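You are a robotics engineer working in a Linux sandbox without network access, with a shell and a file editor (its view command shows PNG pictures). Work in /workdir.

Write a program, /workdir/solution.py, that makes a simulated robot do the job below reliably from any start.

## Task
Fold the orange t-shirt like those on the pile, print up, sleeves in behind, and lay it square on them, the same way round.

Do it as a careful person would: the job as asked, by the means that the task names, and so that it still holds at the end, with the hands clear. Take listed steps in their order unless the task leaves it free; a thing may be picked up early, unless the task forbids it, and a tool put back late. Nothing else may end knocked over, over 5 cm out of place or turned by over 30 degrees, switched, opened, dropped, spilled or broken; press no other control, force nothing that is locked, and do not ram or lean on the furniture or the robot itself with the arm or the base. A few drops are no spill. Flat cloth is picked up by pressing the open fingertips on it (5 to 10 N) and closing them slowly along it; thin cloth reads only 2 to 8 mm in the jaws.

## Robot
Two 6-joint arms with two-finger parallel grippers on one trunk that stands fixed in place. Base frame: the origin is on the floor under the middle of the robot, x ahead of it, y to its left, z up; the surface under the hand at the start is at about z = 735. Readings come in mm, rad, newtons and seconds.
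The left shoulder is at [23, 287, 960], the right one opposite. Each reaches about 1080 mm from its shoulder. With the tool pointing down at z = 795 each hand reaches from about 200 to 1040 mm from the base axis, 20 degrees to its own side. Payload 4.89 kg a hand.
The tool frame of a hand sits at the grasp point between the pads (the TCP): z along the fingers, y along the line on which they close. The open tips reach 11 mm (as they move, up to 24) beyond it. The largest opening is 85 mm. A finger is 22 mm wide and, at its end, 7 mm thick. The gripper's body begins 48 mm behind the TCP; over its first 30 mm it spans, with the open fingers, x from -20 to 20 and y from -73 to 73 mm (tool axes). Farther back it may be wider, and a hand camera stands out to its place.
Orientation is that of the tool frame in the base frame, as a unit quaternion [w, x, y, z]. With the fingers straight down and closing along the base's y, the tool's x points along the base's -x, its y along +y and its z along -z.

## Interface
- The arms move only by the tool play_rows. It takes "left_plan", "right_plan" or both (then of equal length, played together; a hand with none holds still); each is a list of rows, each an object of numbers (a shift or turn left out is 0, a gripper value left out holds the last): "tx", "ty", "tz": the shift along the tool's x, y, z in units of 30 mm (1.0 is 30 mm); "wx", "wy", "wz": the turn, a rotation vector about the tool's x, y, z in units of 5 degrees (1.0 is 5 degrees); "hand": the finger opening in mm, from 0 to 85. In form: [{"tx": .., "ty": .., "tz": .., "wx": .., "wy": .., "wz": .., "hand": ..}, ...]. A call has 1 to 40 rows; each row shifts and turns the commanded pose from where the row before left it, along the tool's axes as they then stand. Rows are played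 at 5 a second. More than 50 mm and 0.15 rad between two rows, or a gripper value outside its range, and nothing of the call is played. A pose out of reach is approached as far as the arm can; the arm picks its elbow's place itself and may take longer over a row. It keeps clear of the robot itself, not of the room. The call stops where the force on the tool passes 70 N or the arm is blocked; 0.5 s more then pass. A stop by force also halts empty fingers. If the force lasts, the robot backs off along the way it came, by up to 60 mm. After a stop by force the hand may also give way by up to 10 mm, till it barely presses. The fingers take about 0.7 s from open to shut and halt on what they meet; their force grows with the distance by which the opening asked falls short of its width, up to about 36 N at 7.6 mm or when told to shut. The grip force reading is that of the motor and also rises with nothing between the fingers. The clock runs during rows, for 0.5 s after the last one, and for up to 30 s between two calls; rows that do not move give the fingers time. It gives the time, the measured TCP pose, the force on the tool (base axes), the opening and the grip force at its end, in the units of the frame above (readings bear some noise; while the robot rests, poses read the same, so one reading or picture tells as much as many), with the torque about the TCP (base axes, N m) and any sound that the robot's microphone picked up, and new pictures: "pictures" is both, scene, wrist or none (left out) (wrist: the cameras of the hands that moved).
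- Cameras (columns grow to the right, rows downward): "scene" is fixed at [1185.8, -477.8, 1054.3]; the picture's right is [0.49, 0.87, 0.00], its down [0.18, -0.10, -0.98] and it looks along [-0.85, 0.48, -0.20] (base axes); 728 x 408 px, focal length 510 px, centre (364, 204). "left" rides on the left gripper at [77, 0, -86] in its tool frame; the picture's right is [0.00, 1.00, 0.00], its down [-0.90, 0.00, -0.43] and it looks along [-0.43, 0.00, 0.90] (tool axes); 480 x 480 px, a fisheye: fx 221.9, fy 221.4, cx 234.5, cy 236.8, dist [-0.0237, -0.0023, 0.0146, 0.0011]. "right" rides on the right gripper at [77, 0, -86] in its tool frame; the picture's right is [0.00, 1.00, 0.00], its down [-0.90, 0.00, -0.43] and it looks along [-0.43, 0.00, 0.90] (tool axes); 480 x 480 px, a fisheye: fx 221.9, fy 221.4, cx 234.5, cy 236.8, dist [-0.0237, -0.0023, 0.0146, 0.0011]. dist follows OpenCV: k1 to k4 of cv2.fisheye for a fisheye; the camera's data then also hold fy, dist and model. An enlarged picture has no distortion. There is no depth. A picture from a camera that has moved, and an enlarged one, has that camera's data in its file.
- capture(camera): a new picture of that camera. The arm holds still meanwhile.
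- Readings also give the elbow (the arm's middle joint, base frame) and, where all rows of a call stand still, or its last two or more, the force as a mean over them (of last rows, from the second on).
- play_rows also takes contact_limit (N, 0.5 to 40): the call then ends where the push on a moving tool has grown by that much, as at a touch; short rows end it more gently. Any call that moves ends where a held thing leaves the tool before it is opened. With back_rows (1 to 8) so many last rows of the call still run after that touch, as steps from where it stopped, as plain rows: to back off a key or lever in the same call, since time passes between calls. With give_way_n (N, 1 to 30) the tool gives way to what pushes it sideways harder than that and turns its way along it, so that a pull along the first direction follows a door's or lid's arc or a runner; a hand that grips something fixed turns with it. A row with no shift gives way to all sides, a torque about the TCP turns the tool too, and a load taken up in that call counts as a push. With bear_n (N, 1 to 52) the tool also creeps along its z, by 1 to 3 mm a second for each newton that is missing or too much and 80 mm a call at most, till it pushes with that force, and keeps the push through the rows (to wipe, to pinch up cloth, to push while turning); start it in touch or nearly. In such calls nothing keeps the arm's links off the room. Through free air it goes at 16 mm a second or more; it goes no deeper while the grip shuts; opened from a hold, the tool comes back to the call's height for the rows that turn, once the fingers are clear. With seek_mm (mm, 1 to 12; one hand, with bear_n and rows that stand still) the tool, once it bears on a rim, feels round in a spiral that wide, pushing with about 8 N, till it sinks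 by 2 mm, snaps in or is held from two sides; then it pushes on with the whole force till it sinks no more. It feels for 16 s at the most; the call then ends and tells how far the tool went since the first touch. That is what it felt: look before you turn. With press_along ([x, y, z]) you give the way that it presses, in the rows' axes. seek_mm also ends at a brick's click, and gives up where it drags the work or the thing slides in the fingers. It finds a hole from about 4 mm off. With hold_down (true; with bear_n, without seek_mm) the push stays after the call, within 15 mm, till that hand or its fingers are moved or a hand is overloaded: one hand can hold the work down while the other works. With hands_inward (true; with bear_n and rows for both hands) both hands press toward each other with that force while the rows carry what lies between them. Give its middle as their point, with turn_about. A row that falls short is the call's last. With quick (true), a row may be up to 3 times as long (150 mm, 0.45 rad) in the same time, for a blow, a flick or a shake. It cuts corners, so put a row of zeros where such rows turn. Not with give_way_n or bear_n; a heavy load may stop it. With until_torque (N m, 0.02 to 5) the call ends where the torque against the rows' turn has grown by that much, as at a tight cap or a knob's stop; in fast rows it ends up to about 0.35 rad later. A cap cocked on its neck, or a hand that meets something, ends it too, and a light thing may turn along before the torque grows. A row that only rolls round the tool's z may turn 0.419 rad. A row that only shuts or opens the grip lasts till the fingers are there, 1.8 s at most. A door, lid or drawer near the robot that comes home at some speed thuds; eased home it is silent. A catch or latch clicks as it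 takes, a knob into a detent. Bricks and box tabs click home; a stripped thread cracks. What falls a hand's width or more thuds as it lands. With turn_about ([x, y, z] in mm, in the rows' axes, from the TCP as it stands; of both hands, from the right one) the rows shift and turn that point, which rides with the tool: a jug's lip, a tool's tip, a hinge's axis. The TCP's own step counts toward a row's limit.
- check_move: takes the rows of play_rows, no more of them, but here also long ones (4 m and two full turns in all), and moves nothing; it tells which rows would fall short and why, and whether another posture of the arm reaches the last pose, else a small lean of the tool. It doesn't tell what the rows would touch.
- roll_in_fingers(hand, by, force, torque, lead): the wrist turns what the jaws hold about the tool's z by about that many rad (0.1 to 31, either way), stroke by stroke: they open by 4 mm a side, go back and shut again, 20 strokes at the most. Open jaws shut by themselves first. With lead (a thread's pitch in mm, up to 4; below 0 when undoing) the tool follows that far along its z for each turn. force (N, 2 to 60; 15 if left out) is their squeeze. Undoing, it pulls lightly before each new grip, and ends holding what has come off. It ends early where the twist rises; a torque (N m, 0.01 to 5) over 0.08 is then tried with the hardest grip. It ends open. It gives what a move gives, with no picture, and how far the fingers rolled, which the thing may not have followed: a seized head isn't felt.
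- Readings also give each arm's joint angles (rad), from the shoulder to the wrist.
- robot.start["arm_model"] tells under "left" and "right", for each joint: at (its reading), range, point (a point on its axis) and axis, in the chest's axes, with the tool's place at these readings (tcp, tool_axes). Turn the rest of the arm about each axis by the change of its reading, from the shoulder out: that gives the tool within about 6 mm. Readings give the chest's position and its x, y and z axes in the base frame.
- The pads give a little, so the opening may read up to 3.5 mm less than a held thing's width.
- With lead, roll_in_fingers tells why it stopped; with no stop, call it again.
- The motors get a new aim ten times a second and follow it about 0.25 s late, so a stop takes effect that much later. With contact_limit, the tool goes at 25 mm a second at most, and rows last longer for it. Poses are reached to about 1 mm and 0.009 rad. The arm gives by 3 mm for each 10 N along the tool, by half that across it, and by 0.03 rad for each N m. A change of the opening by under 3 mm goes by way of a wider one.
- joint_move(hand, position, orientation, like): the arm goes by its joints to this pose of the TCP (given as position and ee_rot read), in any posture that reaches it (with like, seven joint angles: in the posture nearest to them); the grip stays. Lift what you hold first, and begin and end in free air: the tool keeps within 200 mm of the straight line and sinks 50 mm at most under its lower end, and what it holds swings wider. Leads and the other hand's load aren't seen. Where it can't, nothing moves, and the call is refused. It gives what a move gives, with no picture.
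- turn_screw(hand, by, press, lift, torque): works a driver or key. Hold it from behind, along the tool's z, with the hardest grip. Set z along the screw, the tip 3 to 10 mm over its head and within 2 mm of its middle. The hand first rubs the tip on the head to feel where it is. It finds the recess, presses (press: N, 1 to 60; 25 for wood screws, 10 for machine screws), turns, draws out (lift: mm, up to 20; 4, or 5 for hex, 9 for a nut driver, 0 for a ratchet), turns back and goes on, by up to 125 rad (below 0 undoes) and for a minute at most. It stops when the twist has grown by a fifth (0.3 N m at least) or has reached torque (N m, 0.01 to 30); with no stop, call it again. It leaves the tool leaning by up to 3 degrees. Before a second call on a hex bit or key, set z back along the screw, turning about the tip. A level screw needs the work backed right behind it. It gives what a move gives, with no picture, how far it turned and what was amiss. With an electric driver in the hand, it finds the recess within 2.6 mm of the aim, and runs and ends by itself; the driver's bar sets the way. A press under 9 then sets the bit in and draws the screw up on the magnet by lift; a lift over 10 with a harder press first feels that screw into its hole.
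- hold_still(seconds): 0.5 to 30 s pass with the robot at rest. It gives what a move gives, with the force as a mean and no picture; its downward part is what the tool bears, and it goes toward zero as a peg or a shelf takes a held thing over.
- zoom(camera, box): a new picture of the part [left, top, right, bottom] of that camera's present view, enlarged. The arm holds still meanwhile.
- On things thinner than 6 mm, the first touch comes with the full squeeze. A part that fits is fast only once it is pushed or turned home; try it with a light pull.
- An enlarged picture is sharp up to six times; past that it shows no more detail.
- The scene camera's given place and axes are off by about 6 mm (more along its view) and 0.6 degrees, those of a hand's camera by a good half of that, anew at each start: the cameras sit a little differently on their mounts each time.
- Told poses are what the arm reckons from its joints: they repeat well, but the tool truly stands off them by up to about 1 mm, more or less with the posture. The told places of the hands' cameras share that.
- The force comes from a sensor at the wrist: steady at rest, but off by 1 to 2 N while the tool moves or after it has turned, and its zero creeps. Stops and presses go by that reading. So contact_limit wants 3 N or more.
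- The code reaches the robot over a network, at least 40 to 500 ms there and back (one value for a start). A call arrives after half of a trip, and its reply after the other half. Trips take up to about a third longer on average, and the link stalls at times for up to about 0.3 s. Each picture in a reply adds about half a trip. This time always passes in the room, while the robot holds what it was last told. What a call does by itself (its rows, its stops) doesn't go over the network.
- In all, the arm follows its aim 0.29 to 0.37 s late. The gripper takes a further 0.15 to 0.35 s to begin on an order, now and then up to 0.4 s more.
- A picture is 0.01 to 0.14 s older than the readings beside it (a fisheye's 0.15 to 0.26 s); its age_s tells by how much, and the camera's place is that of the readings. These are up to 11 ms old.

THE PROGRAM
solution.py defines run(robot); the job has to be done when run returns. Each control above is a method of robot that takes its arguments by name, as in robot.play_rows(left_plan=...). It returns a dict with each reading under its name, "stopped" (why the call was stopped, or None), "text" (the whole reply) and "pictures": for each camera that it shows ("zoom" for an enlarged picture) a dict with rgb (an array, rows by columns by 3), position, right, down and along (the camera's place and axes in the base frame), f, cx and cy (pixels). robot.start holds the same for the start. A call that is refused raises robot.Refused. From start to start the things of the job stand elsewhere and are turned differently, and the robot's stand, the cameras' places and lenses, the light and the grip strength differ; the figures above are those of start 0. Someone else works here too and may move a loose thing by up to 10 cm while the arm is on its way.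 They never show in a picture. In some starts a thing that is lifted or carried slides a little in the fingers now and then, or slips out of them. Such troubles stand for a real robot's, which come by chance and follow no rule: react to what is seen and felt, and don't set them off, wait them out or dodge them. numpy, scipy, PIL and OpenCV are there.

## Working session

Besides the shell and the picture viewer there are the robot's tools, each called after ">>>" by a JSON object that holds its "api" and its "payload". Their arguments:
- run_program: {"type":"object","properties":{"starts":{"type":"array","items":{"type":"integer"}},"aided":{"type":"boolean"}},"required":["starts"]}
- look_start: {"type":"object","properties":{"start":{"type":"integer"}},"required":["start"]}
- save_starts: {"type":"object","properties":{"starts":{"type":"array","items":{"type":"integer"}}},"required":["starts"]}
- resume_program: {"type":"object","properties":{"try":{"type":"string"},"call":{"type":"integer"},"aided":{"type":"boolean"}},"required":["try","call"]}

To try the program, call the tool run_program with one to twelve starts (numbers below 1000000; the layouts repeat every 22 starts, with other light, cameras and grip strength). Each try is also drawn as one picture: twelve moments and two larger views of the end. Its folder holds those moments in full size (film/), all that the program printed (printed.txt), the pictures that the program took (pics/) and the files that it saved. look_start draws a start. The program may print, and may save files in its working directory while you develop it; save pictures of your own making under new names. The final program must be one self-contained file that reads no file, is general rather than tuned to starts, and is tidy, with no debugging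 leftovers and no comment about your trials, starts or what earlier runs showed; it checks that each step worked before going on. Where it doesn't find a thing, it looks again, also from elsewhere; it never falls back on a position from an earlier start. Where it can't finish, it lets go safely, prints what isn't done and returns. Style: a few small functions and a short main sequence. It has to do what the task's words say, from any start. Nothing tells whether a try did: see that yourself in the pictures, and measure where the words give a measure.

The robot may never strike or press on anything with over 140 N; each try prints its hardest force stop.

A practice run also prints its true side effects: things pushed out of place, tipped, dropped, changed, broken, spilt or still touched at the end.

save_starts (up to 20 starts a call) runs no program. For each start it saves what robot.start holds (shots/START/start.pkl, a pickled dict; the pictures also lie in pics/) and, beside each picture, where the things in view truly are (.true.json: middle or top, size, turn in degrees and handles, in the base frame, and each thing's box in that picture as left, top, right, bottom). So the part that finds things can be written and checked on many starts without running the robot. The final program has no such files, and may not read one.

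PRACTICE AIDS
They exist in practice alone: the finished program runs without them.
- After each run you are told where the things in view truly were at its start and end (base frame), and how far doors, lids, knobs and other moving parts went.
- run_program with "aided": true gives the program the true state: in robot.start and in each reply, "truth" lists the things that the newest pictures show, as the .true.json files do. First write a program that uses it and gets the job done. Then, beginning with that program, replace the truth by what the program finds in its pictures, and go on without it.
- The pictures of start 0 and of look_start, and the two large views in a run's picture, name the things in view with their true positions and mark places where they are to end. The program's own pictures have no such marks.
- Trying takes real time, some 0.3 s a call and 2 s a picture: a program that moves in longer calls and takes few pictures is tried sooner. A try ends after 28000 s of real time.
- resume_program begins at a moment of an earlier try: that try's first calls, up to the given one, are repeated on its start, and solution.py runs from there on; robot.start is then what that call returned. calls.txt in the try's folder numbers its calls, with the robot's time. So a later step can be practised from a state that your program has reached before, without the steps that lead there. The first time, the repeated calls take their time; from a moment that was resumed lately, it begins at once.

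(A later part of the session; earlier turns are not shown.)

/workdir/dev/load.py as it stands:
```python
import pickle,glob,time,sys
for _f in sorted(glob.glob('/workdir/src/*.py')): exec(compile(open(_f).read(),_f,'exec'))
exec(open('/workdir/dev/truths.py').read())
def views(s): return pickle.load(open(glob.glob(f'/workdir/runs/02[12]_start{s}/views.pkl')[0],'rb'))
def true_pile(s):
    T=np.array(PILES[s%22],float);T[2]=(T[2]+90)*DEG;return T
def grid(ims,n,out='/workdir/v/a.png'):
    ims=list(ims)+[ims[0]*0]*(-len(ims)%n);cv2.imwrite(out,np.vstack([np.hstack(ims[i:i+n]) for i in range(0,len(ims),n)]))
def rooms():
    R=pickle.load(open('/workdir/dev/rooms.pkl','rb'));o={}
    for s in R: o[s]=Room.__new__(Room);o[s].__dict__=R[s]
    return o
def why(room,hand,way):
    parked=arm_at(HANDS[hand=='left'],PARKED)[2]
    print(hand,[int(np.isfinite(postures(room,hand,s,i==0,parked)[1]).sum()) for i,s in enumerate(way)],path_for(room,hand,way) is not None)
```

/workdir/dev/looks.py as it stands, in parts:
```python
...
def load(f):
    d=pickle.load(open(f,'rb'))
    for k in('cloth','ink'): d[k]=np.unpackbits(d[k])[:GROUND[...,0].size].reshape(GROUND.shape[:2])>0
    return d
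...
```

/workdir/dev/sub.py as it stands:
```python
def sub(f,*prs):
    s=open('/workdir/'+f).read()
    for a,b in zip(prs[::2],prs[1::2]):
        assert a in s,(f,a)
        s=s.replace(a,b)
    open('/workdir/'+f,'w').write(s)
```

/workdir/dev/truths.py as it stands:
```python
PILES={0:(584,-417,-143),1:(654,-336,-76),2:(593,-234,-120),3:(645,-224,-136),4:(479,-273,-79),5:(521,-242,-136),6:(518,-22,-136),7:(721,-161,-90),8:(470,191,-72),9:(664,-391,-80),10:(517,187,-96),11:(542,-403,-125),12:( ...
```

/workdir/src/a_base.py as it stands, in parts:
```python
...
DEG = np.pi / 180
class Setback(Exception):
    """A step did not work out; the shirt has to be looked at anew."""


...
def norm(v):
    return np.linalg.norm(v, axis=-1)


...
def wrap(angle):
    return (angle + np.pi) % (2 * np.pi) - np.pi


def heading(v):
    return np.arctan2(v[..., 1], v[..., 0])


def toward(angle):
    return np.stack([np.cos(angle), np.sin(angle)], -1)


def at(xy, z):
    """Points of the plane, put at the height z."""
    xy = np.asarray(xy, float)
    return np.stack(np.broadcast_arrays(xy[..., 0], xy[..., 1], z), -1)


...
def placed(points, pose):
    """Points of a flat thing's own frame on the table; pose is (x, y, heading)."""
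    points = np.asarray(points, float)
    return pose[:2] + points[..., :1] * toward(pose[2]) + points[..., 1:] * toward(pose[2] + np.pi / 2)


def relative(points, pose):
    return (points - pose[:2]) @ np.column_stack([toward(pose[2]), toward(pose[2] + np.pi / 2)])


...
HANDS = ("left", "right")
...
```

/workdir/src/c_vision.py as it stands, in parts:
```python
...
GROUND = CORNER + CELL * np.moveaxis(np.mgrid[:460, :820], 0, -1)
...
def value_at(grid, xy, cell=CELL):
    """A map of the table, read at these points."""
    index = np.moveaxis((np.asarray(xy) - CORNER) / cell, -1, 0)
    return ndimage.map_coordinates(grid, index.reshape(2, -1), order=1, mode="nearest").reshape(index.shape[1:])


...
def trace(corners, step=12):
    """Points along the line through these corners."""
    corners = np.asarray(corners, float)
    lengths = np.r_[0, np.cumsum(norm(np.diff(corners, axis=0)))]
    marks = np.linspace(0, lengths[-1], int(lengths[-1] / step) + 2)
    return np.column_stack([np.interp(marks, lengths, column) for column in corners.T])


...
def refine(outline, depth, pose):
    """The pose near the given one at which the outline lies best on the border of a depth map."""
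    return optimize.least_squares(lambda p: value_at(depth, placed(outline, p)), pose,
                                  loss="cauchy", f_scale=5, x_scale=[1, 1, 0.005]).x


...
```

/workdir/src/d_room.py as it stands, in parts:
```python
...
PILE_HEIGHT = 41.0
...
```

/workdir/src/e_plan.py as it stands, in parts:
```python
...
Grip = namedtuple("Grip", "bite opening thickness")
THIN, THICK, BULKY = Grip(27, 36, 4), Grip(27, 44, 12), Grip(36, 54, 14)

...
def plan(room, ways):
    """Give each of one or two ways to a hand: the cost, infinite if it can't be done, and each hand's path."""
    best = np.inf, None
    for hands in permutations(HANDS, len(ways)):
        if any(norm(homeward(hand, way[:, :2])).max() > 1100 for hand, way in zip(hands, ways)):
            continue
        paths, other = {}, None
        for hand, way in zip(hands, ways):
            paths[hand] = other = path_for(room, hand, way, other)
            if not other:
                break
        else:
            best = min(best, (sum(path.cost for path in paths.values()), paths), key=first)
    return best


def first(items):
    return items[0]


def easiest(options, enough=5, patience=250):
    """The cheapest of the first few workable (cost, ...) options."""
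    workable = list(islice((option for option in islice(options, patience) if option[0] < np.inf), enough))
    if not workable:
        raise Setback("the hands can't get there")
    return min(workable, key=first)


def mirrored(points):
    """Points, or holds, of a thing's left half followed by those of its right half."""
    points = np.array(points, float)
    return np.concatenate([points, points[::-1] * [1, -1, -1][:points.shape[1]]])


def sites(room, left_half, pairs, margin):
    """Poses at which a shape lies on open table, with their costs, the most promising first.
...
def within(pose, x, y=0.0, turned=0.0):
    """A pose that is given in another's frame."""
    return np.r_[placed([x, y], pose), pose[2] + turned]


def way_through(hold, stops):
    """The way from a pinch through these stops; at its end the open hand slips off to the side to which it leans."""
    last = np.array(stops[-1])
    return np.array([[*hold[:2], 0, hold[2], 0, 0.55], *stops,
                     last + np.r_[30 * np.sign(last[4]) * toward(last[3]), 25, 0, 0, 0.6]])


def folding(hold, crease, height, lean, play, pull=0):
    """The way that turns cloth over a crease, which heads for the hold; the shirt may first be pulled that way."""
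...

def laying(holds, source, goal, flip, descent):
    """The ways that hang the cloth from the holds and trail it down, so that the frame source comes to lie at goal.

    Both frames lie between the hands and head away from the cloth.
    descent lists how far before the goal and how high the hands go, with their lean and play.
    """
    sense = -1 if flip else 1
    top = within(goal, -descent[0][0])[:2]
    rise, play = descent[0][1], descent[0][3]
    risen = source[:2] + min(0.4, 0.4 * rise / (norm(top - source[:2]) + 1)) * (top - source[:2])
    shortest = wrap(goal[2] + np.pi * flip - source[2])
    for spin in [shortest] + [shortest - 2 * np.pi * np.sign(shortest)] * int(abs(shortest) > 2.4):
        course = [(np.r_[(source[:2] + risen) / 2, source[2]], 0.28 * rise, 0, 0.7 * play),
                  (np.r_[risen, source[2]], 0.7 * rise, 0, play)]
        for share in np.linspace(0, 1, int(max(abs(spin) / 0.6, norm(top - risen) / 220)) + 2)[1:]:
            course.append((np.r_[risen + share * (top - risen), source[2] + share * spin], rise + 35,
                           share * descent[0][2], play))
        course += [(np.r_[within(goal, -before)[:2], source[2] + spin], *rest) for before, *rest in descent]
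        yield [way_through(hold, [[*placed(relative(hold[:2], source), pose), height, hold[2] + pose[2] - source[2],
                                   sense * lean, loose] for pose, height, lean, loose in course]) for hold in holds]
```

View /workdir/v/b.png

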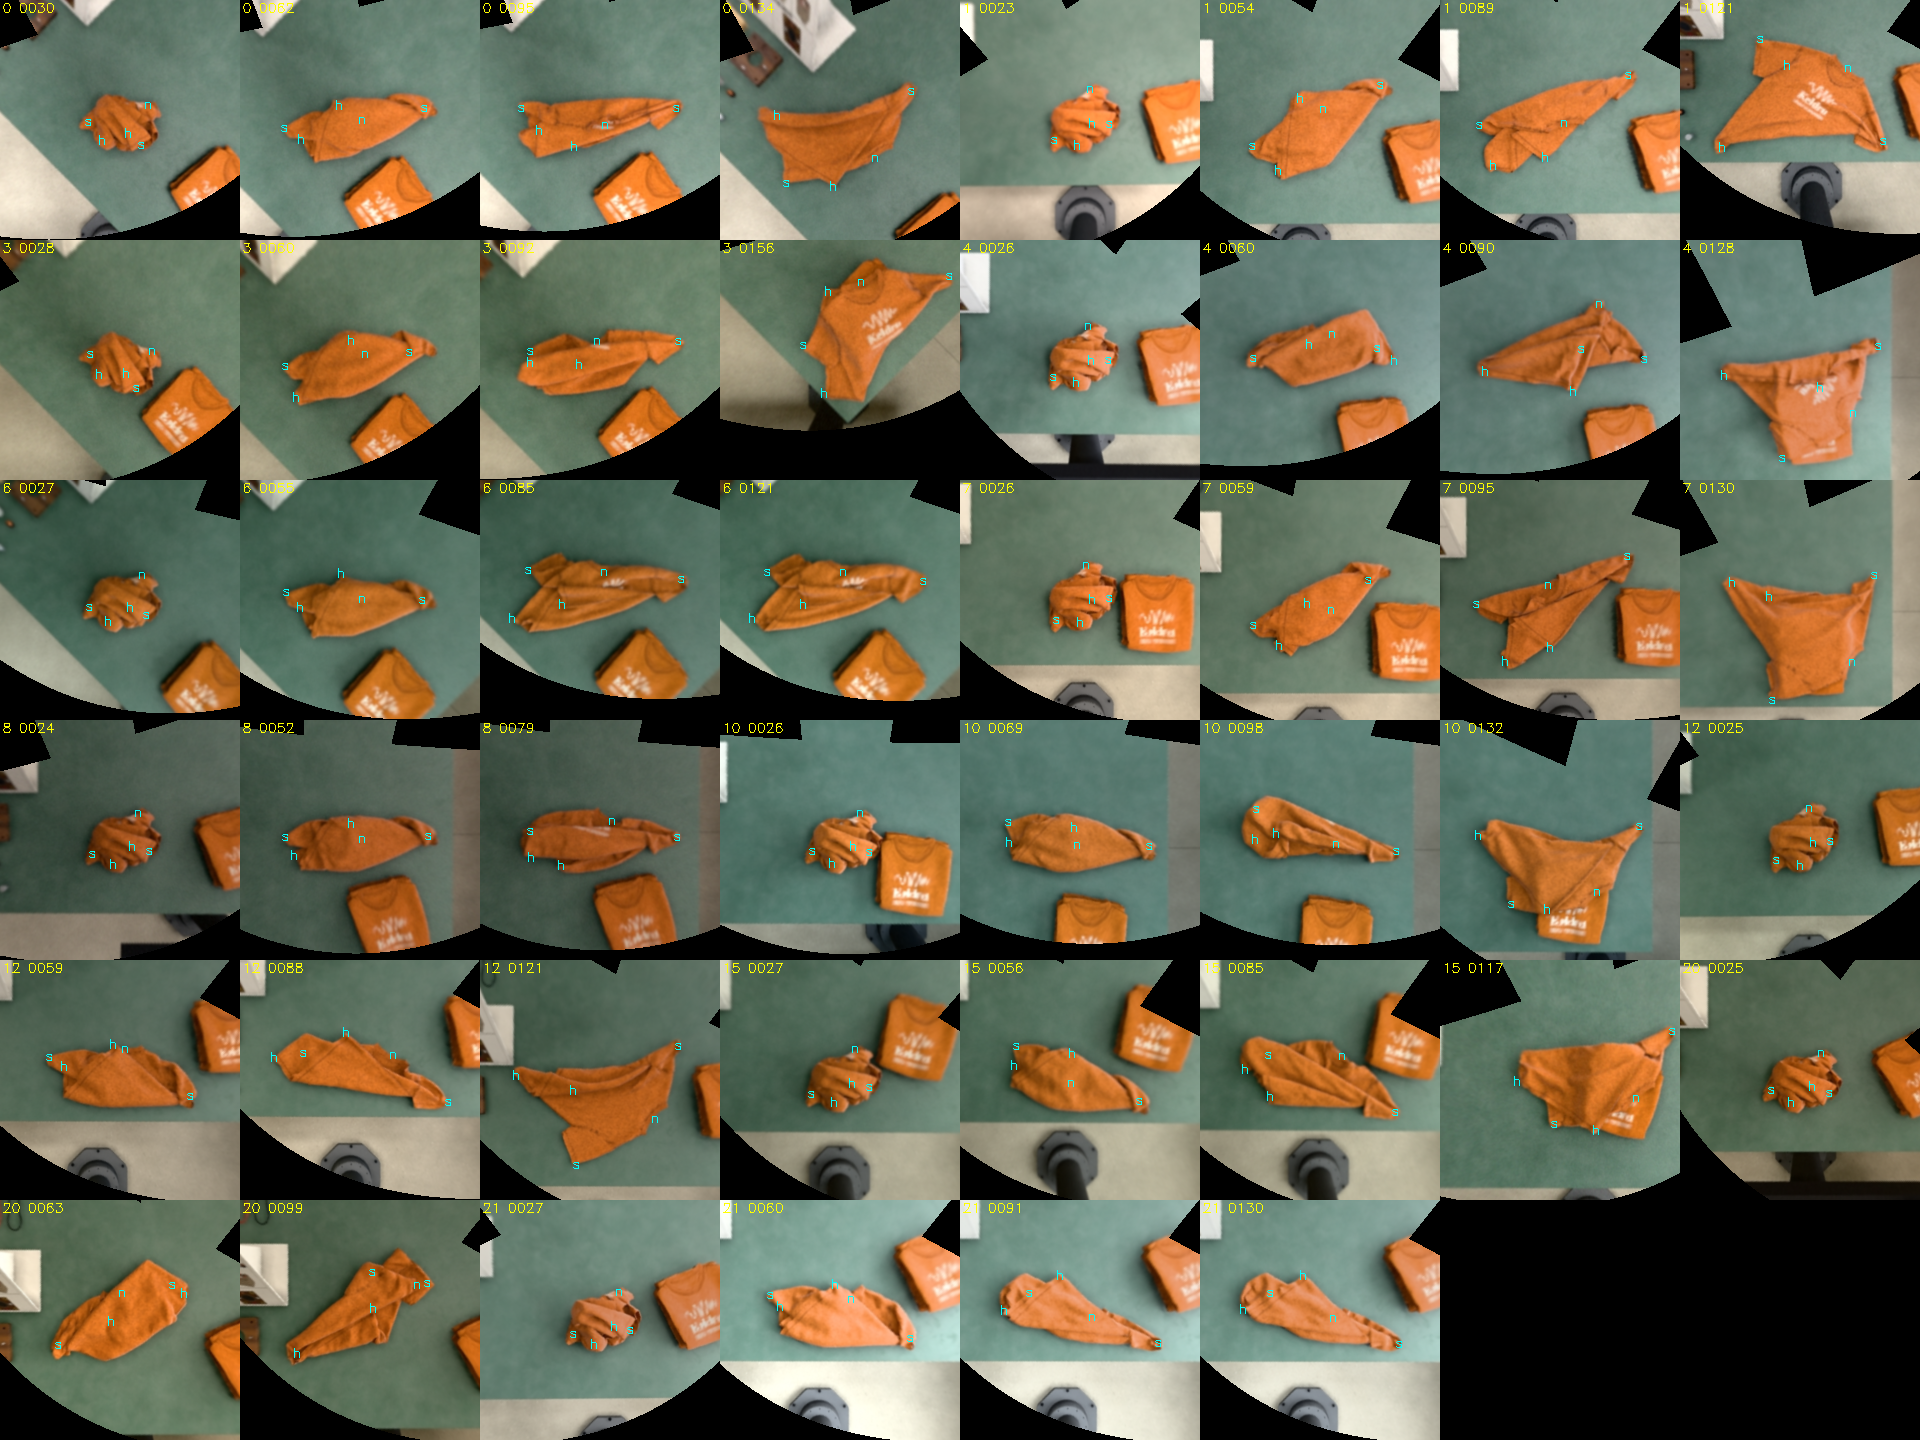

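View /workdir/v/a.png

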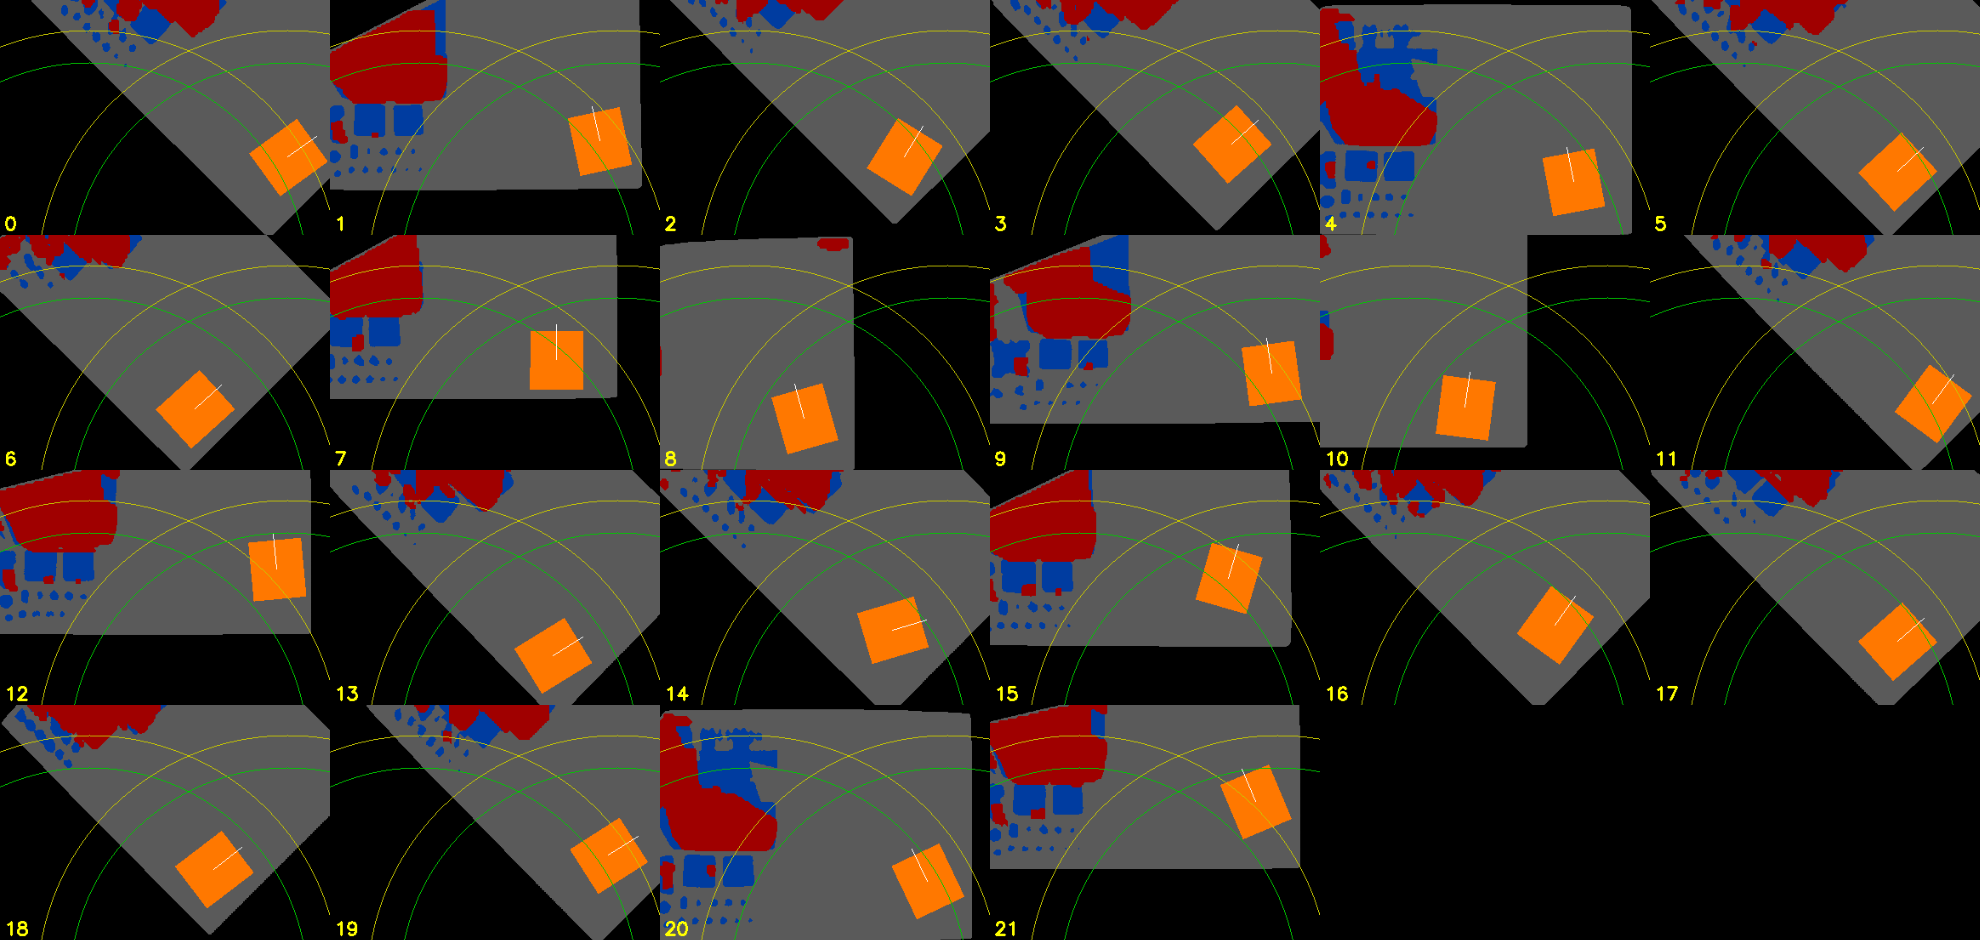

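```bash
cd /workdir; ls runs/013_start42 runs/013_start42/pics | tr '\n' ' '; grep -n "def run" -A32 runs/013_start42/solution.py | cut -c1-220 | tail -40; grep -n "def lay" -A22 runs/013_start42/solution.py | cut -c1-200
```

```text
runs/013_start42: calls.txt film film.png log.txt o_flat_left.png o_flat_right.png pics printed.txt solution.py  runs/013_start42/pics: 033_left.json 033_left.png 033_right.json 033_right.png 035_left.json 035_left.png 035_right.json 035_right.png 040_left.json 040_left.png 040_right.json 040_right.png 043_scene.json 043_scene.png 044_left.json 044_left.png 044_right.json 044_right.png 044_scene.json 044_scene.png 045_left.json 045_left.png 045_right.json 045_right.png 049_left.json 049_left.png 049_right.json 049_right.png 049_scene.json 049_scene.png 182:def run(robot):
183-    b=Bot(robot)
184-    b.move(**{h:(b.pose(h)[0]+[90,0,120],None) for h in HANDS},speed=240)
185-    G=epinch(b,{'left':((790,117),dirv(10),grip_frame(100)),'right':((480,-190),dirv(-78),grip_frame(-168))})
186-    if min(b.last[h+'_width'] for h in HANDS)<.3: return
187-    b.move(**{h:tcp(p,60,R) for h,(p,R) in G.items()});b.log('lifted')
188-    W=np.linalg.norm(G['left'][0]-G['right'][0])/2
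189-    def at(x,z,roll=0): return {h:tcp((x,20+SIDE[h]*W),z,grip_frame(SIDE[h]*90,25,roll*SIDE[h])) for h in HANDS}
190-    def go(*w,**k): b.move(**{h:[x[h] for x in w] for h in HANDS},**k)
191-    go(at(600,480),at(380,480),pictures='scene');b.log('hang')
192-    go(at(380,420),at(780,35),at(810,14),pictures='both');b.log('laid')
193-    b.hand(HANDS,40,pictures='wrist');go(at(825,60));over(b,'flat',720)
```

View /workdir/runs/013_start42/film.png

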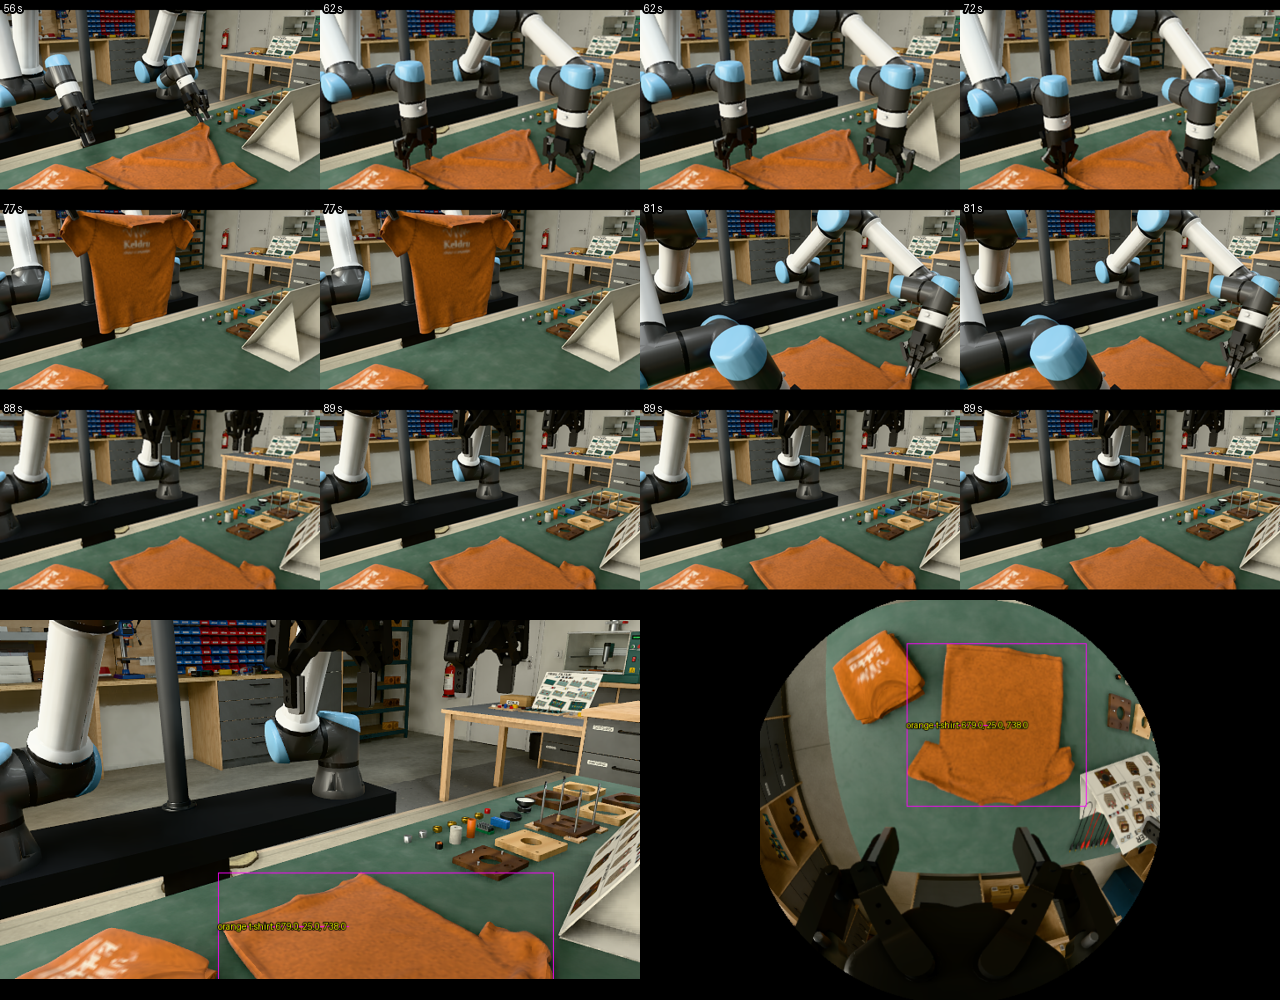

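```bash
cd /workdir; cp dev/e.py dev/e038.py; cat > /tmp/ed.py <<'E'
exec(open('/workdir/dev/sub.py').read())
sub('src/a_base.py','''    """A step did not work out; the shirt has to be looked at anew."""
''','''    """A step did not work out; the shirt has to be spread out anew."""


class Miss(Setback):
    """The hands did not get hold of the shirt; the step can be tried again."""
''')
sub('src/e_plan.py','THIN, THICK, BULKY = Grip(27, 36, 4), Grip(27, 44, 12), Grip(36, 54, 14)','THIN, THICK = Grip(27, 36, 4), Grip(27, 44, 12)',
'''    best = np.inf, None
    for hands in perm''','''    best = np.inf, None
    if any(value_at(room.open, way[0, :2] + np.outer([-5, 40], toward(way[0, 3]))).min() < 8 for way in ways):
        return best
    for hands in perm''',
'def laying(holds, source, goal, flip, descent):','def laying(holds, source, goal, flip, descent, widen=1.0):',
'''        yield [way_through(hold, [[*placed(relative(hold[:2], source), pose), height, hold[2] + pose[2] - source[2],
                                   sense * lean, loose] for pose, height, lean, loose in course]) for hold in holds]
''','''        yield [way_through(hold, [[*placed(relative(hold[:2], source) * widen, pose), height,
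                                   hold[2] + pose[2] - source[2], sense * lean, loose]
                                  for pose, height, lean, loose in course]) for hold in holds]


def trailing(drop, play):
    """The descent that lays cloth out which hangs so far down."""
    return [(drop + 10, drop, 0, play), (drop / 2, drop / 2, 0.2, play), (30, 35, 0.4, play), (0, 15, 0.4, play)]


def between(left, right):
    """The frame midway between two holds."""
    return np.r_[(left + right)[:2] / 2, heading(left - right) - np.pi / 2]


''',
'''def mirrored(points):
    """Points, or holds, of a thing's left half followed by those of its right half."""
    points = np.array(points, float)
    return np.concatenate([points, points[::-1] * [1, -1, -1][:points.shape[1]]])


''','',
'''def easiest(options, enough=5, patience=250):
    """The cheapest of the first few workable (cost, ...) options."""
    workable = list(islice((option for option in islice(options, patience) if option[0] < np.inf), enough))
    if not workable:
        raise Setback("the hands can't get there")
    return min(workable, key=first)
''','''def workable(options, enough, patience=400):
    """The first few (cost, ...) options that can be done, the cheapest first."""
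    return sorted(islice((option for option in islice(options, patience) if option[0] < np.inf), enough), key=first)


def effort(options, patience=8):
    return min(map(first, workable(options, 1, patience)), default=np.inf)


def easiest(options, enough=5):
    for option in workable(options, enough):
        return option[1:]
    raise Setback("the hands can't get there")
''')
E
python3 /tmp/ed.py
cat > src/g_shirt.py <<'E'
# ---------------------------------------------------------------- the shirt

# Left halves of outlines, from the neck round to the middle of the lower edge; x points to the collar.
FLAT = np.array([[228, 0], [230, 35], [238, 57], [230, 70], [198, 170], [130, 285], [46, 230], [70, 178],
                 [-238, 165], [-238, 0]], float)
STRIP = np.array([*FLAT[:4], [219, 102], [-238, 90], [-238, 0]])
PACK = np.array([*STRIP[:5], [0, 96], [0, 0]]) - [119, 0]
DIAGONAL = 570.0


def outline(left_half, right_half=None):
    return trace(np.concatenate([left_half, (left_half if right_half is None else right_half)[::-1] * [1, -1]]))


class Shirt(namedtuple("Shirt", "pose depth printed", defaults=(None, False))):
    """The shirt's pose, a map of how deep each spot lies in it, and whether its print shows; or a pose to come."""

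    def points(self):
        return GROUND[self.depth > 0]

    def hold(self, x, y, normal, grip=THIN):
        """The hold on the edge that runs near a point of the shirt, with the outward normal in degrees."""
        spot, steps = within(self.pose, x, y, normal * DEG), np.arange(-70, 51)
        if self.depth is None:
            return within(spot, -grip.bite)
        inside = value_at(self.depth, spot[:2] + np.outer(steps, toward(spot[2]))) > 0
        if not inside.any():
            raise Setback("an edge of the shirt is missing")
        return within(spot, steps[inside].max() - grip.bite)

    def ends(self, origin):
        """Holds at the outermost points, the farthest from origin first."""
        points, holds = self.points(), []
        hull = cv2.convexHull(np.float32(points))[:, 0]
        for point in hull[np.argsort(-norm(hull - origin[:2]))]:
            hold = within(np.r_[point, heading(point - points[norm(points - point) < 60].mean(0))], -THIN.bite)
            if all(norm(hold[:2] - other[:2]) > 45 for other in holds):
                holds.append(hold)
        return holds

    def misfits(self, line):
        return abs(value_at(self.depth, placed(line, self.pose)))

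    def fitted(self, line):
        """The shirt with the pose, near its present one, at which this line follows its edge best."""
        shifts = [np.zeros(3), *at(70 * toward(np.arange(6) * np.pi / 3), 0)]
        fits = [self._replace(pose=refine(line, self.depth, self.pose + shift)) for shift in shifts]
        return min(fits, key=lambda fit: np.minimum(fit.misfits(line), 25).mean())


E
cat > src/i_fold.py <<'E'
# ---------------------------------------------------------------- folding

CREASE = np.array([[219.0, 112.0], [-238.0, 85.0]])


def side_folds(room, shirt, side):
    """Plans to turn one side of the shirt, with its sleeve, over onto its back."""
    ends = placed(CREASE * [1, side], shirt.pose)
    crease = between(*ends[::-side])
    cuff = folding(shirt.hold(101, 266 * side, 105 * side), crease, 26, 0.85, 1.4)
    for x in (-216, -185, -155, -125):
        cost, paths = plan(room, [cuff, folding(shirt.hold(x, 168 * side, 90 * side), crease, 18, 0.65, 0.9)])
        yield cost + (x + 216) / 20, paths


def half_folds(room, shirt):
    """Plans to turn the hem up behind the collar, with the pose of the pack that this makes."""
    holds = [shirt.hold(-238, y, 180, THICK) for y in (68, -68)]
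    hem = relative(between(*holds)[:2], shirt.pose)[0] - THICK.bite
    crease = within(shirt.pose, (hem + 218) / 2, 0, np.pi)
    for pull in (0, 70, 110, 150, 195, 245):
        if value_at(room.open, [within(hold, pull + 20)[:2] for hold in holds]).min() > -150:
            cost, paths = plan(room, [folding(hold, crease, 34, 0.6, 1.3, pull) for hold in holds])
            yield cost + pull / 100, paths, within(shirt.pose, 110 - pull)


def fold_edge(pack):
    return [pack.hold(PACK[-1, 0], y, 180, THICK) for y in (68, -68)]


def carries(room, pack):
    """Plans to hang the pack from its fold and lay it on the pile the other side up."""
    holds = fold_edge(pack)
    drop, level = PACK[2, 0] - PACK[-1, 0] - THICK.bite, PILE_HEIGHT
    source = np.r_[between(*holds)[:2], pack.pose[2] + np.pi]
    goal = within(room.pile, PACK[-1, 0] + THICK.bite, 0, np.pi)
    for short in (12, 24, 36, 48):
        descent = [(drop - 15 - short, level + drop + 12, 0.35, 1), (drop - 35 - short, level + drop - 20, 0.45, 1),
                   (0.4 * drop, level + 0.58 * drop, 0.6, 0.8), (0, level + 22, 0.7, 0.8)]
        for ways in laying(holds, source, goal, True, descent):
            cost, paths = plan(room, ways)
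            yield cost + short / 4, paths


def turns(room, pack):
    """Plans to drag the pack round to where it can be taken up, with its pose there."""
    holds = fold_edge(pack)
    for cost, site in sites(room, PACK, [[[-92, 68], [-92, -68]]], 10):
        spin = wrap(site[2] - pack.pose[2])
        if abs(spin) > 2.2 or abs(wrap(site[2] - room.pile[2])) < 1.1:
            continue
        site = np.r_[site[:2], pack.pose[2] + spin]
        poses = [*np.linspace(pack.pose, within(site, 50), 6), site]
        if min(value_at(room.open, placed(outline(PACK), pose)).min() for pose in poses[2:]) < 0:
            continue
        drag, paths = plan(room, [way_through(hold, [[*placed(relative(hold[:2], pack.pose), pose), 24,
                                                      pose[2] + np.pi, 0.5, 1] for pose in poses]) for hold in holds])
        yield cost + drag + abs(spin) + (effort(carries(room, Shirt(site))) if paths else 0), paths, site


E
cat > src/h_spread.py <<'E'
# ---------------------------------------------------------------- spreading the shirt out

SLEEVE_TOPS = np.array([[168.0, 220.0], [168.0, -220.0]])


def trails(room, ends):
    """Plans to hang the shirt from one of these ends and trail it out on the table, with where they let go."""
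    tips = np.array([[0, 0, 0], [2 * THIN.bite - DIAGONAL, 0, np.pi]])
    cone = [[50, 20], [-225, 95], [-455, 130], [-535, 80]]

    def reach(site):
        return plan(room, [np.array([[*tip[:2], 0, tip[2], 0, 0.55]]) for tip in (within(site, *t) for t in tips)])[0]

    places = workable(((cost + reach(site), site) for cost, site in sites(room, cone, [tips[:, :2]], 0)), 24)
    for rank, end in enumerate(ends):
        for cost, site in places:
            ways = next(laying([end], end, site, np.cos(site[2] - end[2]) < 0, trailing(DIAGONAL - 25, 1.6)))
            work, paths = plan(room, ways)
            yield cost + work + 3 * rank, paths, site


def stretches(room, ends):
    """Plans to hang the shirt between two ends and lay it out, with where they let go."""
    span = norm((ends[0] - ends[1])[:2])
    widen = np.clip(510 / span, 1, 1.04)
    shape = [[15, widen * span / 2 + 40], [-100, 250], [-235, 190], [-375, 150]]
    for cost, site in sites(room, shape, [[[-60, 240], [-350, -80]], [[-60, -240], [-350, 80]]], -10):
        for holds in (ends, ends[::-1]):
            work, paths = plan(room, next(laying(holds, between(*holds), site, False, trailing(370, 1.3), widen)))
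            yield cost + work, paths, site


def spreads(room, shirt, site, flip):
    """Plans to hang the shirt from the tops of its sleeves and lay it flat at a site."""
    holds = [shirt.hold(x, y, np.sign(y) * 30) for x, y in SLEEVE_TOPS]
    span = norm((holds[0] - holds[1])[:2])
    widen = np.clip(410 / span, 1, 1.09)
    for ways in laying(holds, between(*holds), within(site, 150), flip, trailing(420, 1.3), widen):
        yield plan(room, ways)


def folding_sites(room):
    """Poses of the flat shirt at which the hands can make all its folds."""
    def options():
        pairs = [[[145, 206], [145, -206]], *np.array([[108, 240], [-190, 140]]) * [[[1, 1]], [[1, -1]]]]
        for cost, site in sites(room, FLAT, pairs, -15):
            for folds in (side_folds(room, Shirt(site), 1), side_folds(room, Shirt(site), -1),
                          half_folds(room, Shirt(site)), spreads(room, Shirt(site), site, False)):
                cost += effort(folds) if cost < np.inf else 0
            yield cost, site

    return workable(options(), 16)


def final_spreads(room, shirt, places):
    for cost, site in places:
        for work, paths in spreads(room, shirt, site, shirt.printed):
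            yield 2 * cost + work, paths, site


def turning_spreads(room, shirt, places):
    """Plans to lay the shirt sideways, where the hands can change sleeves."""
    for cost, site in sites(room, FLAT[[2, 4, 5, 7, 8]] * 0.9, [[[145, 206], [145, -206]]], -40):
        for flip in (False, True) if abs(np.cos(site[2])) < 0.55 else ():
            for work, paths in spreads(room, shirt, site, flip):
                then = Shirt(site, None, shirt.printed != flip)
                yield cost + work + (effort(final_spreads(room, then, places), 4) if paths else 0), paths, site


E
cat > /tmp/f1.py <<'E'
exec(open('/workdir/dev/load.py').read());R=rooms();out={}
f=lambda s:np.r_[s[:2],wrap(s[2])/DEG].round().astype(int).tolist()
for s in map(int,sys.argv[1:]):
    r=R[s];t=time.time();P=folding_sites(r);out[s]=P
    print(s,len(P),[(round(c),f(p)) for c,p in P[:3]],sorted({f(p)[2] for c,p in P}),f'{time.time()-t:.0f}s',flush=True)
    pickle.dump(P,open(f'/tmp/P{s}.pkl','wb'))
E
export OMP_NUM_THREADS=1 OPENBLAS_NUM_THREADS=1; python3 /tmp/f1.py $(seq 0 10) > /tmp/o1 2>&1 & python3 /tmp/f1.py $(seq 11 21) >/tmp/o2 2>&1; wait; cat /tmp/o1 /tmp/o2
```

```text
0 4 [(16, [810, -160, -20]), (19, [870, -130, 10]), (20, [870, -70, 20])] [-20, -10, 10, 20] 17s
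1 13 [(5, [750, -10, 0]), (5, [720, 20, 10]), (6, [720, -40, 0])] [-180, -100, -70, 0, 10, 20, 30, 40] 90s
2 0 [] [] 5s
3 1 [(18, [840, 20, -20])] [-20] 6s
4 16 [(4, [660, 20, -20]), (4, [540, 80, 160]), (4, [510, 50, 160])] [-180, -70, -20, -10, 0, 20, 120, 160, 170] 55s
5 5 [(14, [840, -10, -20]), (15, [870, -10, 0]), (18, [810, -40, -30])] [-30, -20, 0, 10] 33s
6 4 [(17, [870, 230, 0]), (21, [840, 140, -20]), (24, [810, 230, 10])] [-20, 0, 10] 39s
7 0 [] [] 5s
8 0 [] [] 12s
9 6 [(11, [750, -70, 10]), (11, [690, 20, -180]), (15, [720, -10, -70])] [-180, -70, 10, 30, 40, 50] 45s
10 0 [] [] 4s
11 7 [(16, [840, -130, 0]), (17, [810, -160, -20]), (19, [870, -100, 0])] [-20, 0, 10, 20] 23s
12 5 [(11, [840, 20, 10]), (19, [780, 20, -180]), (19, [900, -40, 10])] [-180, 10] 32s
13 16 [(13, [810, 50, 10]), (13, [780, -280, -100]), (14, [840, 20, 10])] [-180, -100, -90, -80, -60, -40, -10, 0, 10] 65s
14 0 [] [] 9s
15 0 [] [] 9s
16 1 [(17, [840, 80, -10])] [-10] 12s
17 8 [(13, [780, -40, -30]), (15, [780, -70, 110]), (15, [840, -10, -10])] [-30, -10, 10, 110] 37s
18 1 [(23, [870, 110, -20])] [-20] 8s
19 0 [] [] 7s
20 16 [(3, [570, 50, 170]), (3, [510, 50, 160]), (3, [540, 20, 10])] [-180, -70, -20, -10, 10, 30, 70, 150, 160, 170] 41s
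21 2 [(13, [840, -10, 20]), (20, [780, 80, -180])] [-180, 20] 13s
```

```bash
cd /workdir; cat > /tmp/f2.py <<'E'
exec(open('/workdir/dev/load.py').read());R=rooms();out={}
f=lambda s:np.r_[s[:2],wrap(s[2])/DEG].round().astype(int).tolist()
for s in map(int,sys.argv[1:]):
    room=R[s];pairs = [[[145, 206], [145, -206]], *np.array([[108, 240], [-190, 140]]) * [[[1, 1]], [[1, -1]]]]
    S=list(sites(room,FLAT,pairs,-15));print(s,len(S),f(room.pile))
    for c,site in [x for x in S if np.cos(x[1][2])>.7][:4]:
        print('  ',round(c,1),f(site),[round(effort(g),1) for g in (side_folds(room, Shirt(site), 1), side_folds(room, Shirt(site), -1),half_folds(room, Shirt(site)), spreads(room, Shirt(site), site, False))])
E
export OMP_NUM_THREADS=1 OPENBLAS_NUM_THREADS=1; python3 /tmp/f2.py 2 7 8 10 14 15 19 18 3; sed -n 1,3p dev/truths.py | cut -c1-900
```

```text
2 13 [587, -235, -32]
   5.0 [840, -40, -30] [np.float64(5.5), inf, np.float64(4.3), inf]
   5.5 [870, -10, -20] [inf, np.float64(5.0), np.float64(4.6), inf]
   6.1 [900, 20, 0] [inf, np.float64(7.9), np.float64(4.3), np.float64(2.4)]
   6.7 [870, 50, 20] [inf, inf, np.float64(4.0), inf]
7 14 [721, -158, 0]
   4.0 [810, 140, 0] [np.float64(0.8), inf, inf, np.float64(1.7)]
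   4.7 [780, 170, 0] [np.float64(2.0), np.float64(3.0), inf, np.float64(1.9)]
   5.3 [870, 140, -10] [np.float64(3.6), np.float64(2.6), np.float64(3.5), inf]
   5.6 [810, 200, 10] [np.float64(1.5), np.float64(1.2), inf, inf]
8 33 [473, 188, 16]
   4.5 [540, 500, 10] [inf, np.float64(3.2), np.float64(3.4), np.float64(1.2)]
   7.0 [840, 230, 10] [np.float64(2.3), inf, inf, inf]
   7.5 [840, 320, 0] [inf, np.float64(3.4), inf, np.float64(3.7)]
   8.0 [870, 260, 0] [np.float64(2.8), inf, np.float64(4.7), np.float64(3.9)]
10 10 [520, 185, -7]
   8.5 [900, 230, -10] [inf, inf, inf, np.float64(3.8)]
14 25 [573, -185, -73]
   5.1 [810, 50, -30] [np.float64(3.5), np.float64(0.7), np.float64(2.0), inf]
   5.6 [840, 110, 20] [np.float64(3.2), inf, inf, inf]
   5.7 [780, 80, -40] [inf, inf, inf, inf]
   5.7 [840, 110, 0] [np.float64(4.5), inf, np.float64(4.0), inf]
15 18 [792, -211, -16]
   3.2 [780, 110, 10] [np.float64(0.8), inf, np.float64(2.7), inf]
   4.1 [750, 140, 10] [np.float64(3.0), inf, inf, inf]
   5.4 [810, 140, 20] [np.float64(1.2), np.float64(2.2), np.float64(3.8), inf]
   6.1 [780, 170, 30] [np.float64(2.8), np.float64(1.3), np.float64(2.8), inf]
19 21 [613, -379, -57]
   5.3 [870, -70, 20] [np.float64(3.6), inf, np.float64(4.4), np.float64(4.2)]
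   5.5 [870, -100, -10] [inf, inf, np.float64(4.6), inf]
   5.6 [840, -130, -20] [inf, np.float64(1.1), np.float64(3.6), inf]
   6.9 [900, -40, 10] [np.float64(13.3), np.float64(3.9), np.float64(3.3), inf]
18 29 [555, -106, -53]
   5.7 [870, 110, -20] [np.float64(5.4), np.float64(4.0), np.float64(4.7), np.float64(3.4)]
   5.8 [900, 110, 0] [np.float64(1.7), inf, np.float64(4.0), np.float64(4.2)]
   6.0 [840, 80, -40] [inf, np.float64(1.1), np.float64(3.0), inf]
   6.4 [870, 140, 10] [np.float64(5.9), inf, np.float64(3.3), np.float64(4.0)]
3 14 [641, -225, -48]
   5.7 [870, 50, -10] [np.float64(4.9), inf, np.float64(4.0), np.float64(2.8)]
   5.9 [840, 20, -20] [np.float64(3.8), np.float64(1.1), np.float64(4.2), np.float64(2.6)]
   6.2 [900, 80, 10] [inf, inf, np.float64(4.5), inf]
   7.1 [900, 80, -10] [inf, inf, np.float64(4.4), inf]
PILES={0:(584,-417,-143),1:(654,-336,-76),2:(593,-234,-120),3:(645,-224,-136),4:(479,-273,-79),5:(521,-242,-136),6:(518,-22,-136),7:(721,-161,-90),8:(470,191,-72),9:(664,-391,-80),10:(517,187,-96),11:(542,-403,-125),12:(831,-369,-83),13:(468,-142,-147),14:(569,-185,-162),15:(797,-209,-105),16:(601,-192,-125),17:(526,-249,-137),18:(558,-104,-140),19:(618,-381,-145),20:(504,-329,-63),21:(841,-324,-66)}
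```

```bash
cd /workdir; cat >> dev/load.py <<'E'
def explain(room,gen,n=1):
    global plan
    p0=plan
    def p(room,ways):
        for w in ways:
            print('    way',w[0,:2].round(),'->',w[-2,:2].round(),'open',value_at(room.open, w[0, :2] + np.outer([-5, 40], toward(w[0, 3]))).min().round())
            for h in HANDS: print('      ',end='');why(room,h,w)
        return p0(room,ways)
    plan=p
    try: print('   =',[round(o[0],1) for o in islice(gen,n)])
    finally: plan=p0
f3=lambda s:np.r_[s[:2],wrap(s[2])/DEG].round().astype(int).tolist()
P3=lambda x,y,a:np.array([x,y,a*DEG])
E
cat > /tmp/f3.py <<'E'
exec(open('/workdir/dev/load.py').read());R=rooms()
for s,p,k in [(2,(840,-40,-30),-1),(2,(870,-10,-20),1),(2,(870,-10,-20),0),(7,(810,140,0),-1),(7,(780,170,0),2),(15,(780,110,10),0),(15,(780,110,10),-1),(10,(900,230,-10),1),(10,(900,230,-10),-1),(10,(900,230,-10),2),(19,(870,-100,-10),1)]:
    room=R[s];sh=Shirt(P3(*p));print(s,p,k)
    explain(room,spreads(room,sh,sh.pose,False) if k==0 else half_folds(room,sh) if k==2 else side_folds(room,sh,k))
E
python3 /tmp/f3.py
```

```text
2 (840, -40, -30) -1
    way [ 814. -302.] -> [961. -78.] open 94.0
      left [3, 109, 172, 210, 205, 147, 78, 130] True
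      right [56, 240, 240, 240, 240, 182, 86, 125] True
    way [582. -54.] -> [643.  37.] open -1.0
      left [11, 240, 240, 240, 240, 240, 194, 240] True
      right [13, 240, 240, 240, 240, 240, 212, 240] True
   = [inf]
2 (870, -10, -20) 1
    way [1054.  179.] -> [977. -79.] open 103.0
      left [14, 173, 228, 225, 182, 105, 49, 89] True
      right [0, 0, 0, 140, 240, 240, 180, 240] False
    way [715. 196.] -> [684.  92.] open 4.0
      left [59, 240, 240, 240, 240, 240, 174, 240] True
      right [50, 231, 240, 240, 240, 240, 202, 240] True
   = [inf]
2 (870, -10, -20) 0
    way [1077.  135.] -> [1082.  133.] open 62.0
      left [0, 187, 240, 240, 240, 240, 240, 48, 10, 2] False
      right [0, 0, 79, 130, 221, 240, 102, 0, 0, 0] False
    way [ 935. -254.] -> [ 940. -255.] open 176.0
      left [0, 86, 240, 240, 240, 240, 240, 0, 0, 0] False
      right [38, 240, 240, 240, 240, 240, 240, 240, 212, 240] True
   = [inf]
7 (810, 140, 0) -1
    way [ 918. -100.] -> [934. 168.] open 62.0
      left [3, 203, 240, 240, 240, 240, 209, 240] True
      right [20, 240, 240, 236, 150, 73, 27, 34] True
    way [594.  -1.] -> [600. 108.] open 5.0
      left [29, 240, 240, 240, 240, 240, 203, 240] True
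      right [29, 240, 240, 240, 240, 240, 176, 240] True
   = [inf]
7 (780, 170, 0) 2
    way [569. 238.] -> [971. 238.] open -27.0
      left [80, 240, 240, 240, 240, 189, 97, 162] True
      right [59, 240, 240, 219, 81, 0, 0, 0] False
    way [569. 102.] -> [971. 102.] open -27.0
      left [77, 240, 240, 240, 240, 167, 92, 150] True
      right [75, 240, 240, 240, 173, 55, 12, 18] True
   = [inf]
15 (780, 110, 10) 0
    way [887. 338.] -> [892. 339.] open -5.0
      left [4, 240, 240, 240, 240, 240, 240, 133, 41, 42] True
      right [0, 34, 213, 240, 238, 240, 240, 0, 0, 0] False
    way [958. -68.] -> [964. -67.] open 68.0
      left [0, 190, 240, 240, 240, 240, 240, 77, 43, 57] False
      right [8, 240, 240, 240, 240, 240, 240, 123, 65, 120] True
   = [inf]
15 (780, 110, 10) -1
    way [ 928. -108.] -> [897. 159.] open -14.0
      left [0, 197, 240, 240, 240, 240, 214, 240] False
      right [0, 240, 240, 240, 223, 126, 64, 97] False
    way [592. -66.] -> [579.  42.] open 87.0
      left [67, 240, 240, 240, 240, 240, 211, 240] True
      right [55, 240, 240, 240, 240, 240, 209, 240] True
   = [inf]
10 (900, 230, -10) 1
    way [1048.  448.] -> [1017.  181.] open 303.0
      left [19, 229, 240, 240, 240, 205, 124, 181] True
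      right [0, 0, 0, 0, 0, 0, 0, 0] False
    way [712. 406.] -> [699. 298.] open 128.0
      left [63, 240, 240, 240, 240, 240, 134, 240] True
      right [0, 30, 67, 115, 149, 122, 58, 230] False
   = [inf]
10 (900, 230, -10) -1
    way [965. -25.] -> [1027.  236.] open 15.0
      left [19, 205, 240, 240, 240, 215, 130, 203] True
      right [12, 193, 163, 63, 0, 0, 0, 0] False
    way [663. 129.] -> [688. 235.] open 22.0
      left [26, 234, 240, 240, 240, 240, 167, 240] True
      right [20, 167, 217, 172, 116, 70, 21, 154] True
   = [inf]
10 (900, 230, -10) 2
    way [704. 334.] -> [1100.  264.] open 59.0
      left [66, 240, 240, 240, 176, 35, 2, 8] True
      right [6, 175, 127, 0, 0, 0, 0, 0] False
    way [680. 200.] -> [1076.  130.] open -7.0
      left [3, 240, 240, 240, 166, 29, 2, 6] True
      right [0, 240, 240, 187, 31, 0, 0, 0] False
   = [inf]
19 (870, -100, -10) 1
    way [1018.  118.] -> [ 987. -149.] open 52.0
      left [15, 186, 214, 164, 101, 25, 0, 0] False
      right [0, 12, 146, 240, 240, 240, 188, 240] False
    way [682.  76.] -> [669. -32.] open -1.0
      left [58, 240, 240, 240, 240, 240, 153, 240] True
      right [62, 240, 240, 240, 240, 240, 200, 240] True
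   = [inf]
```

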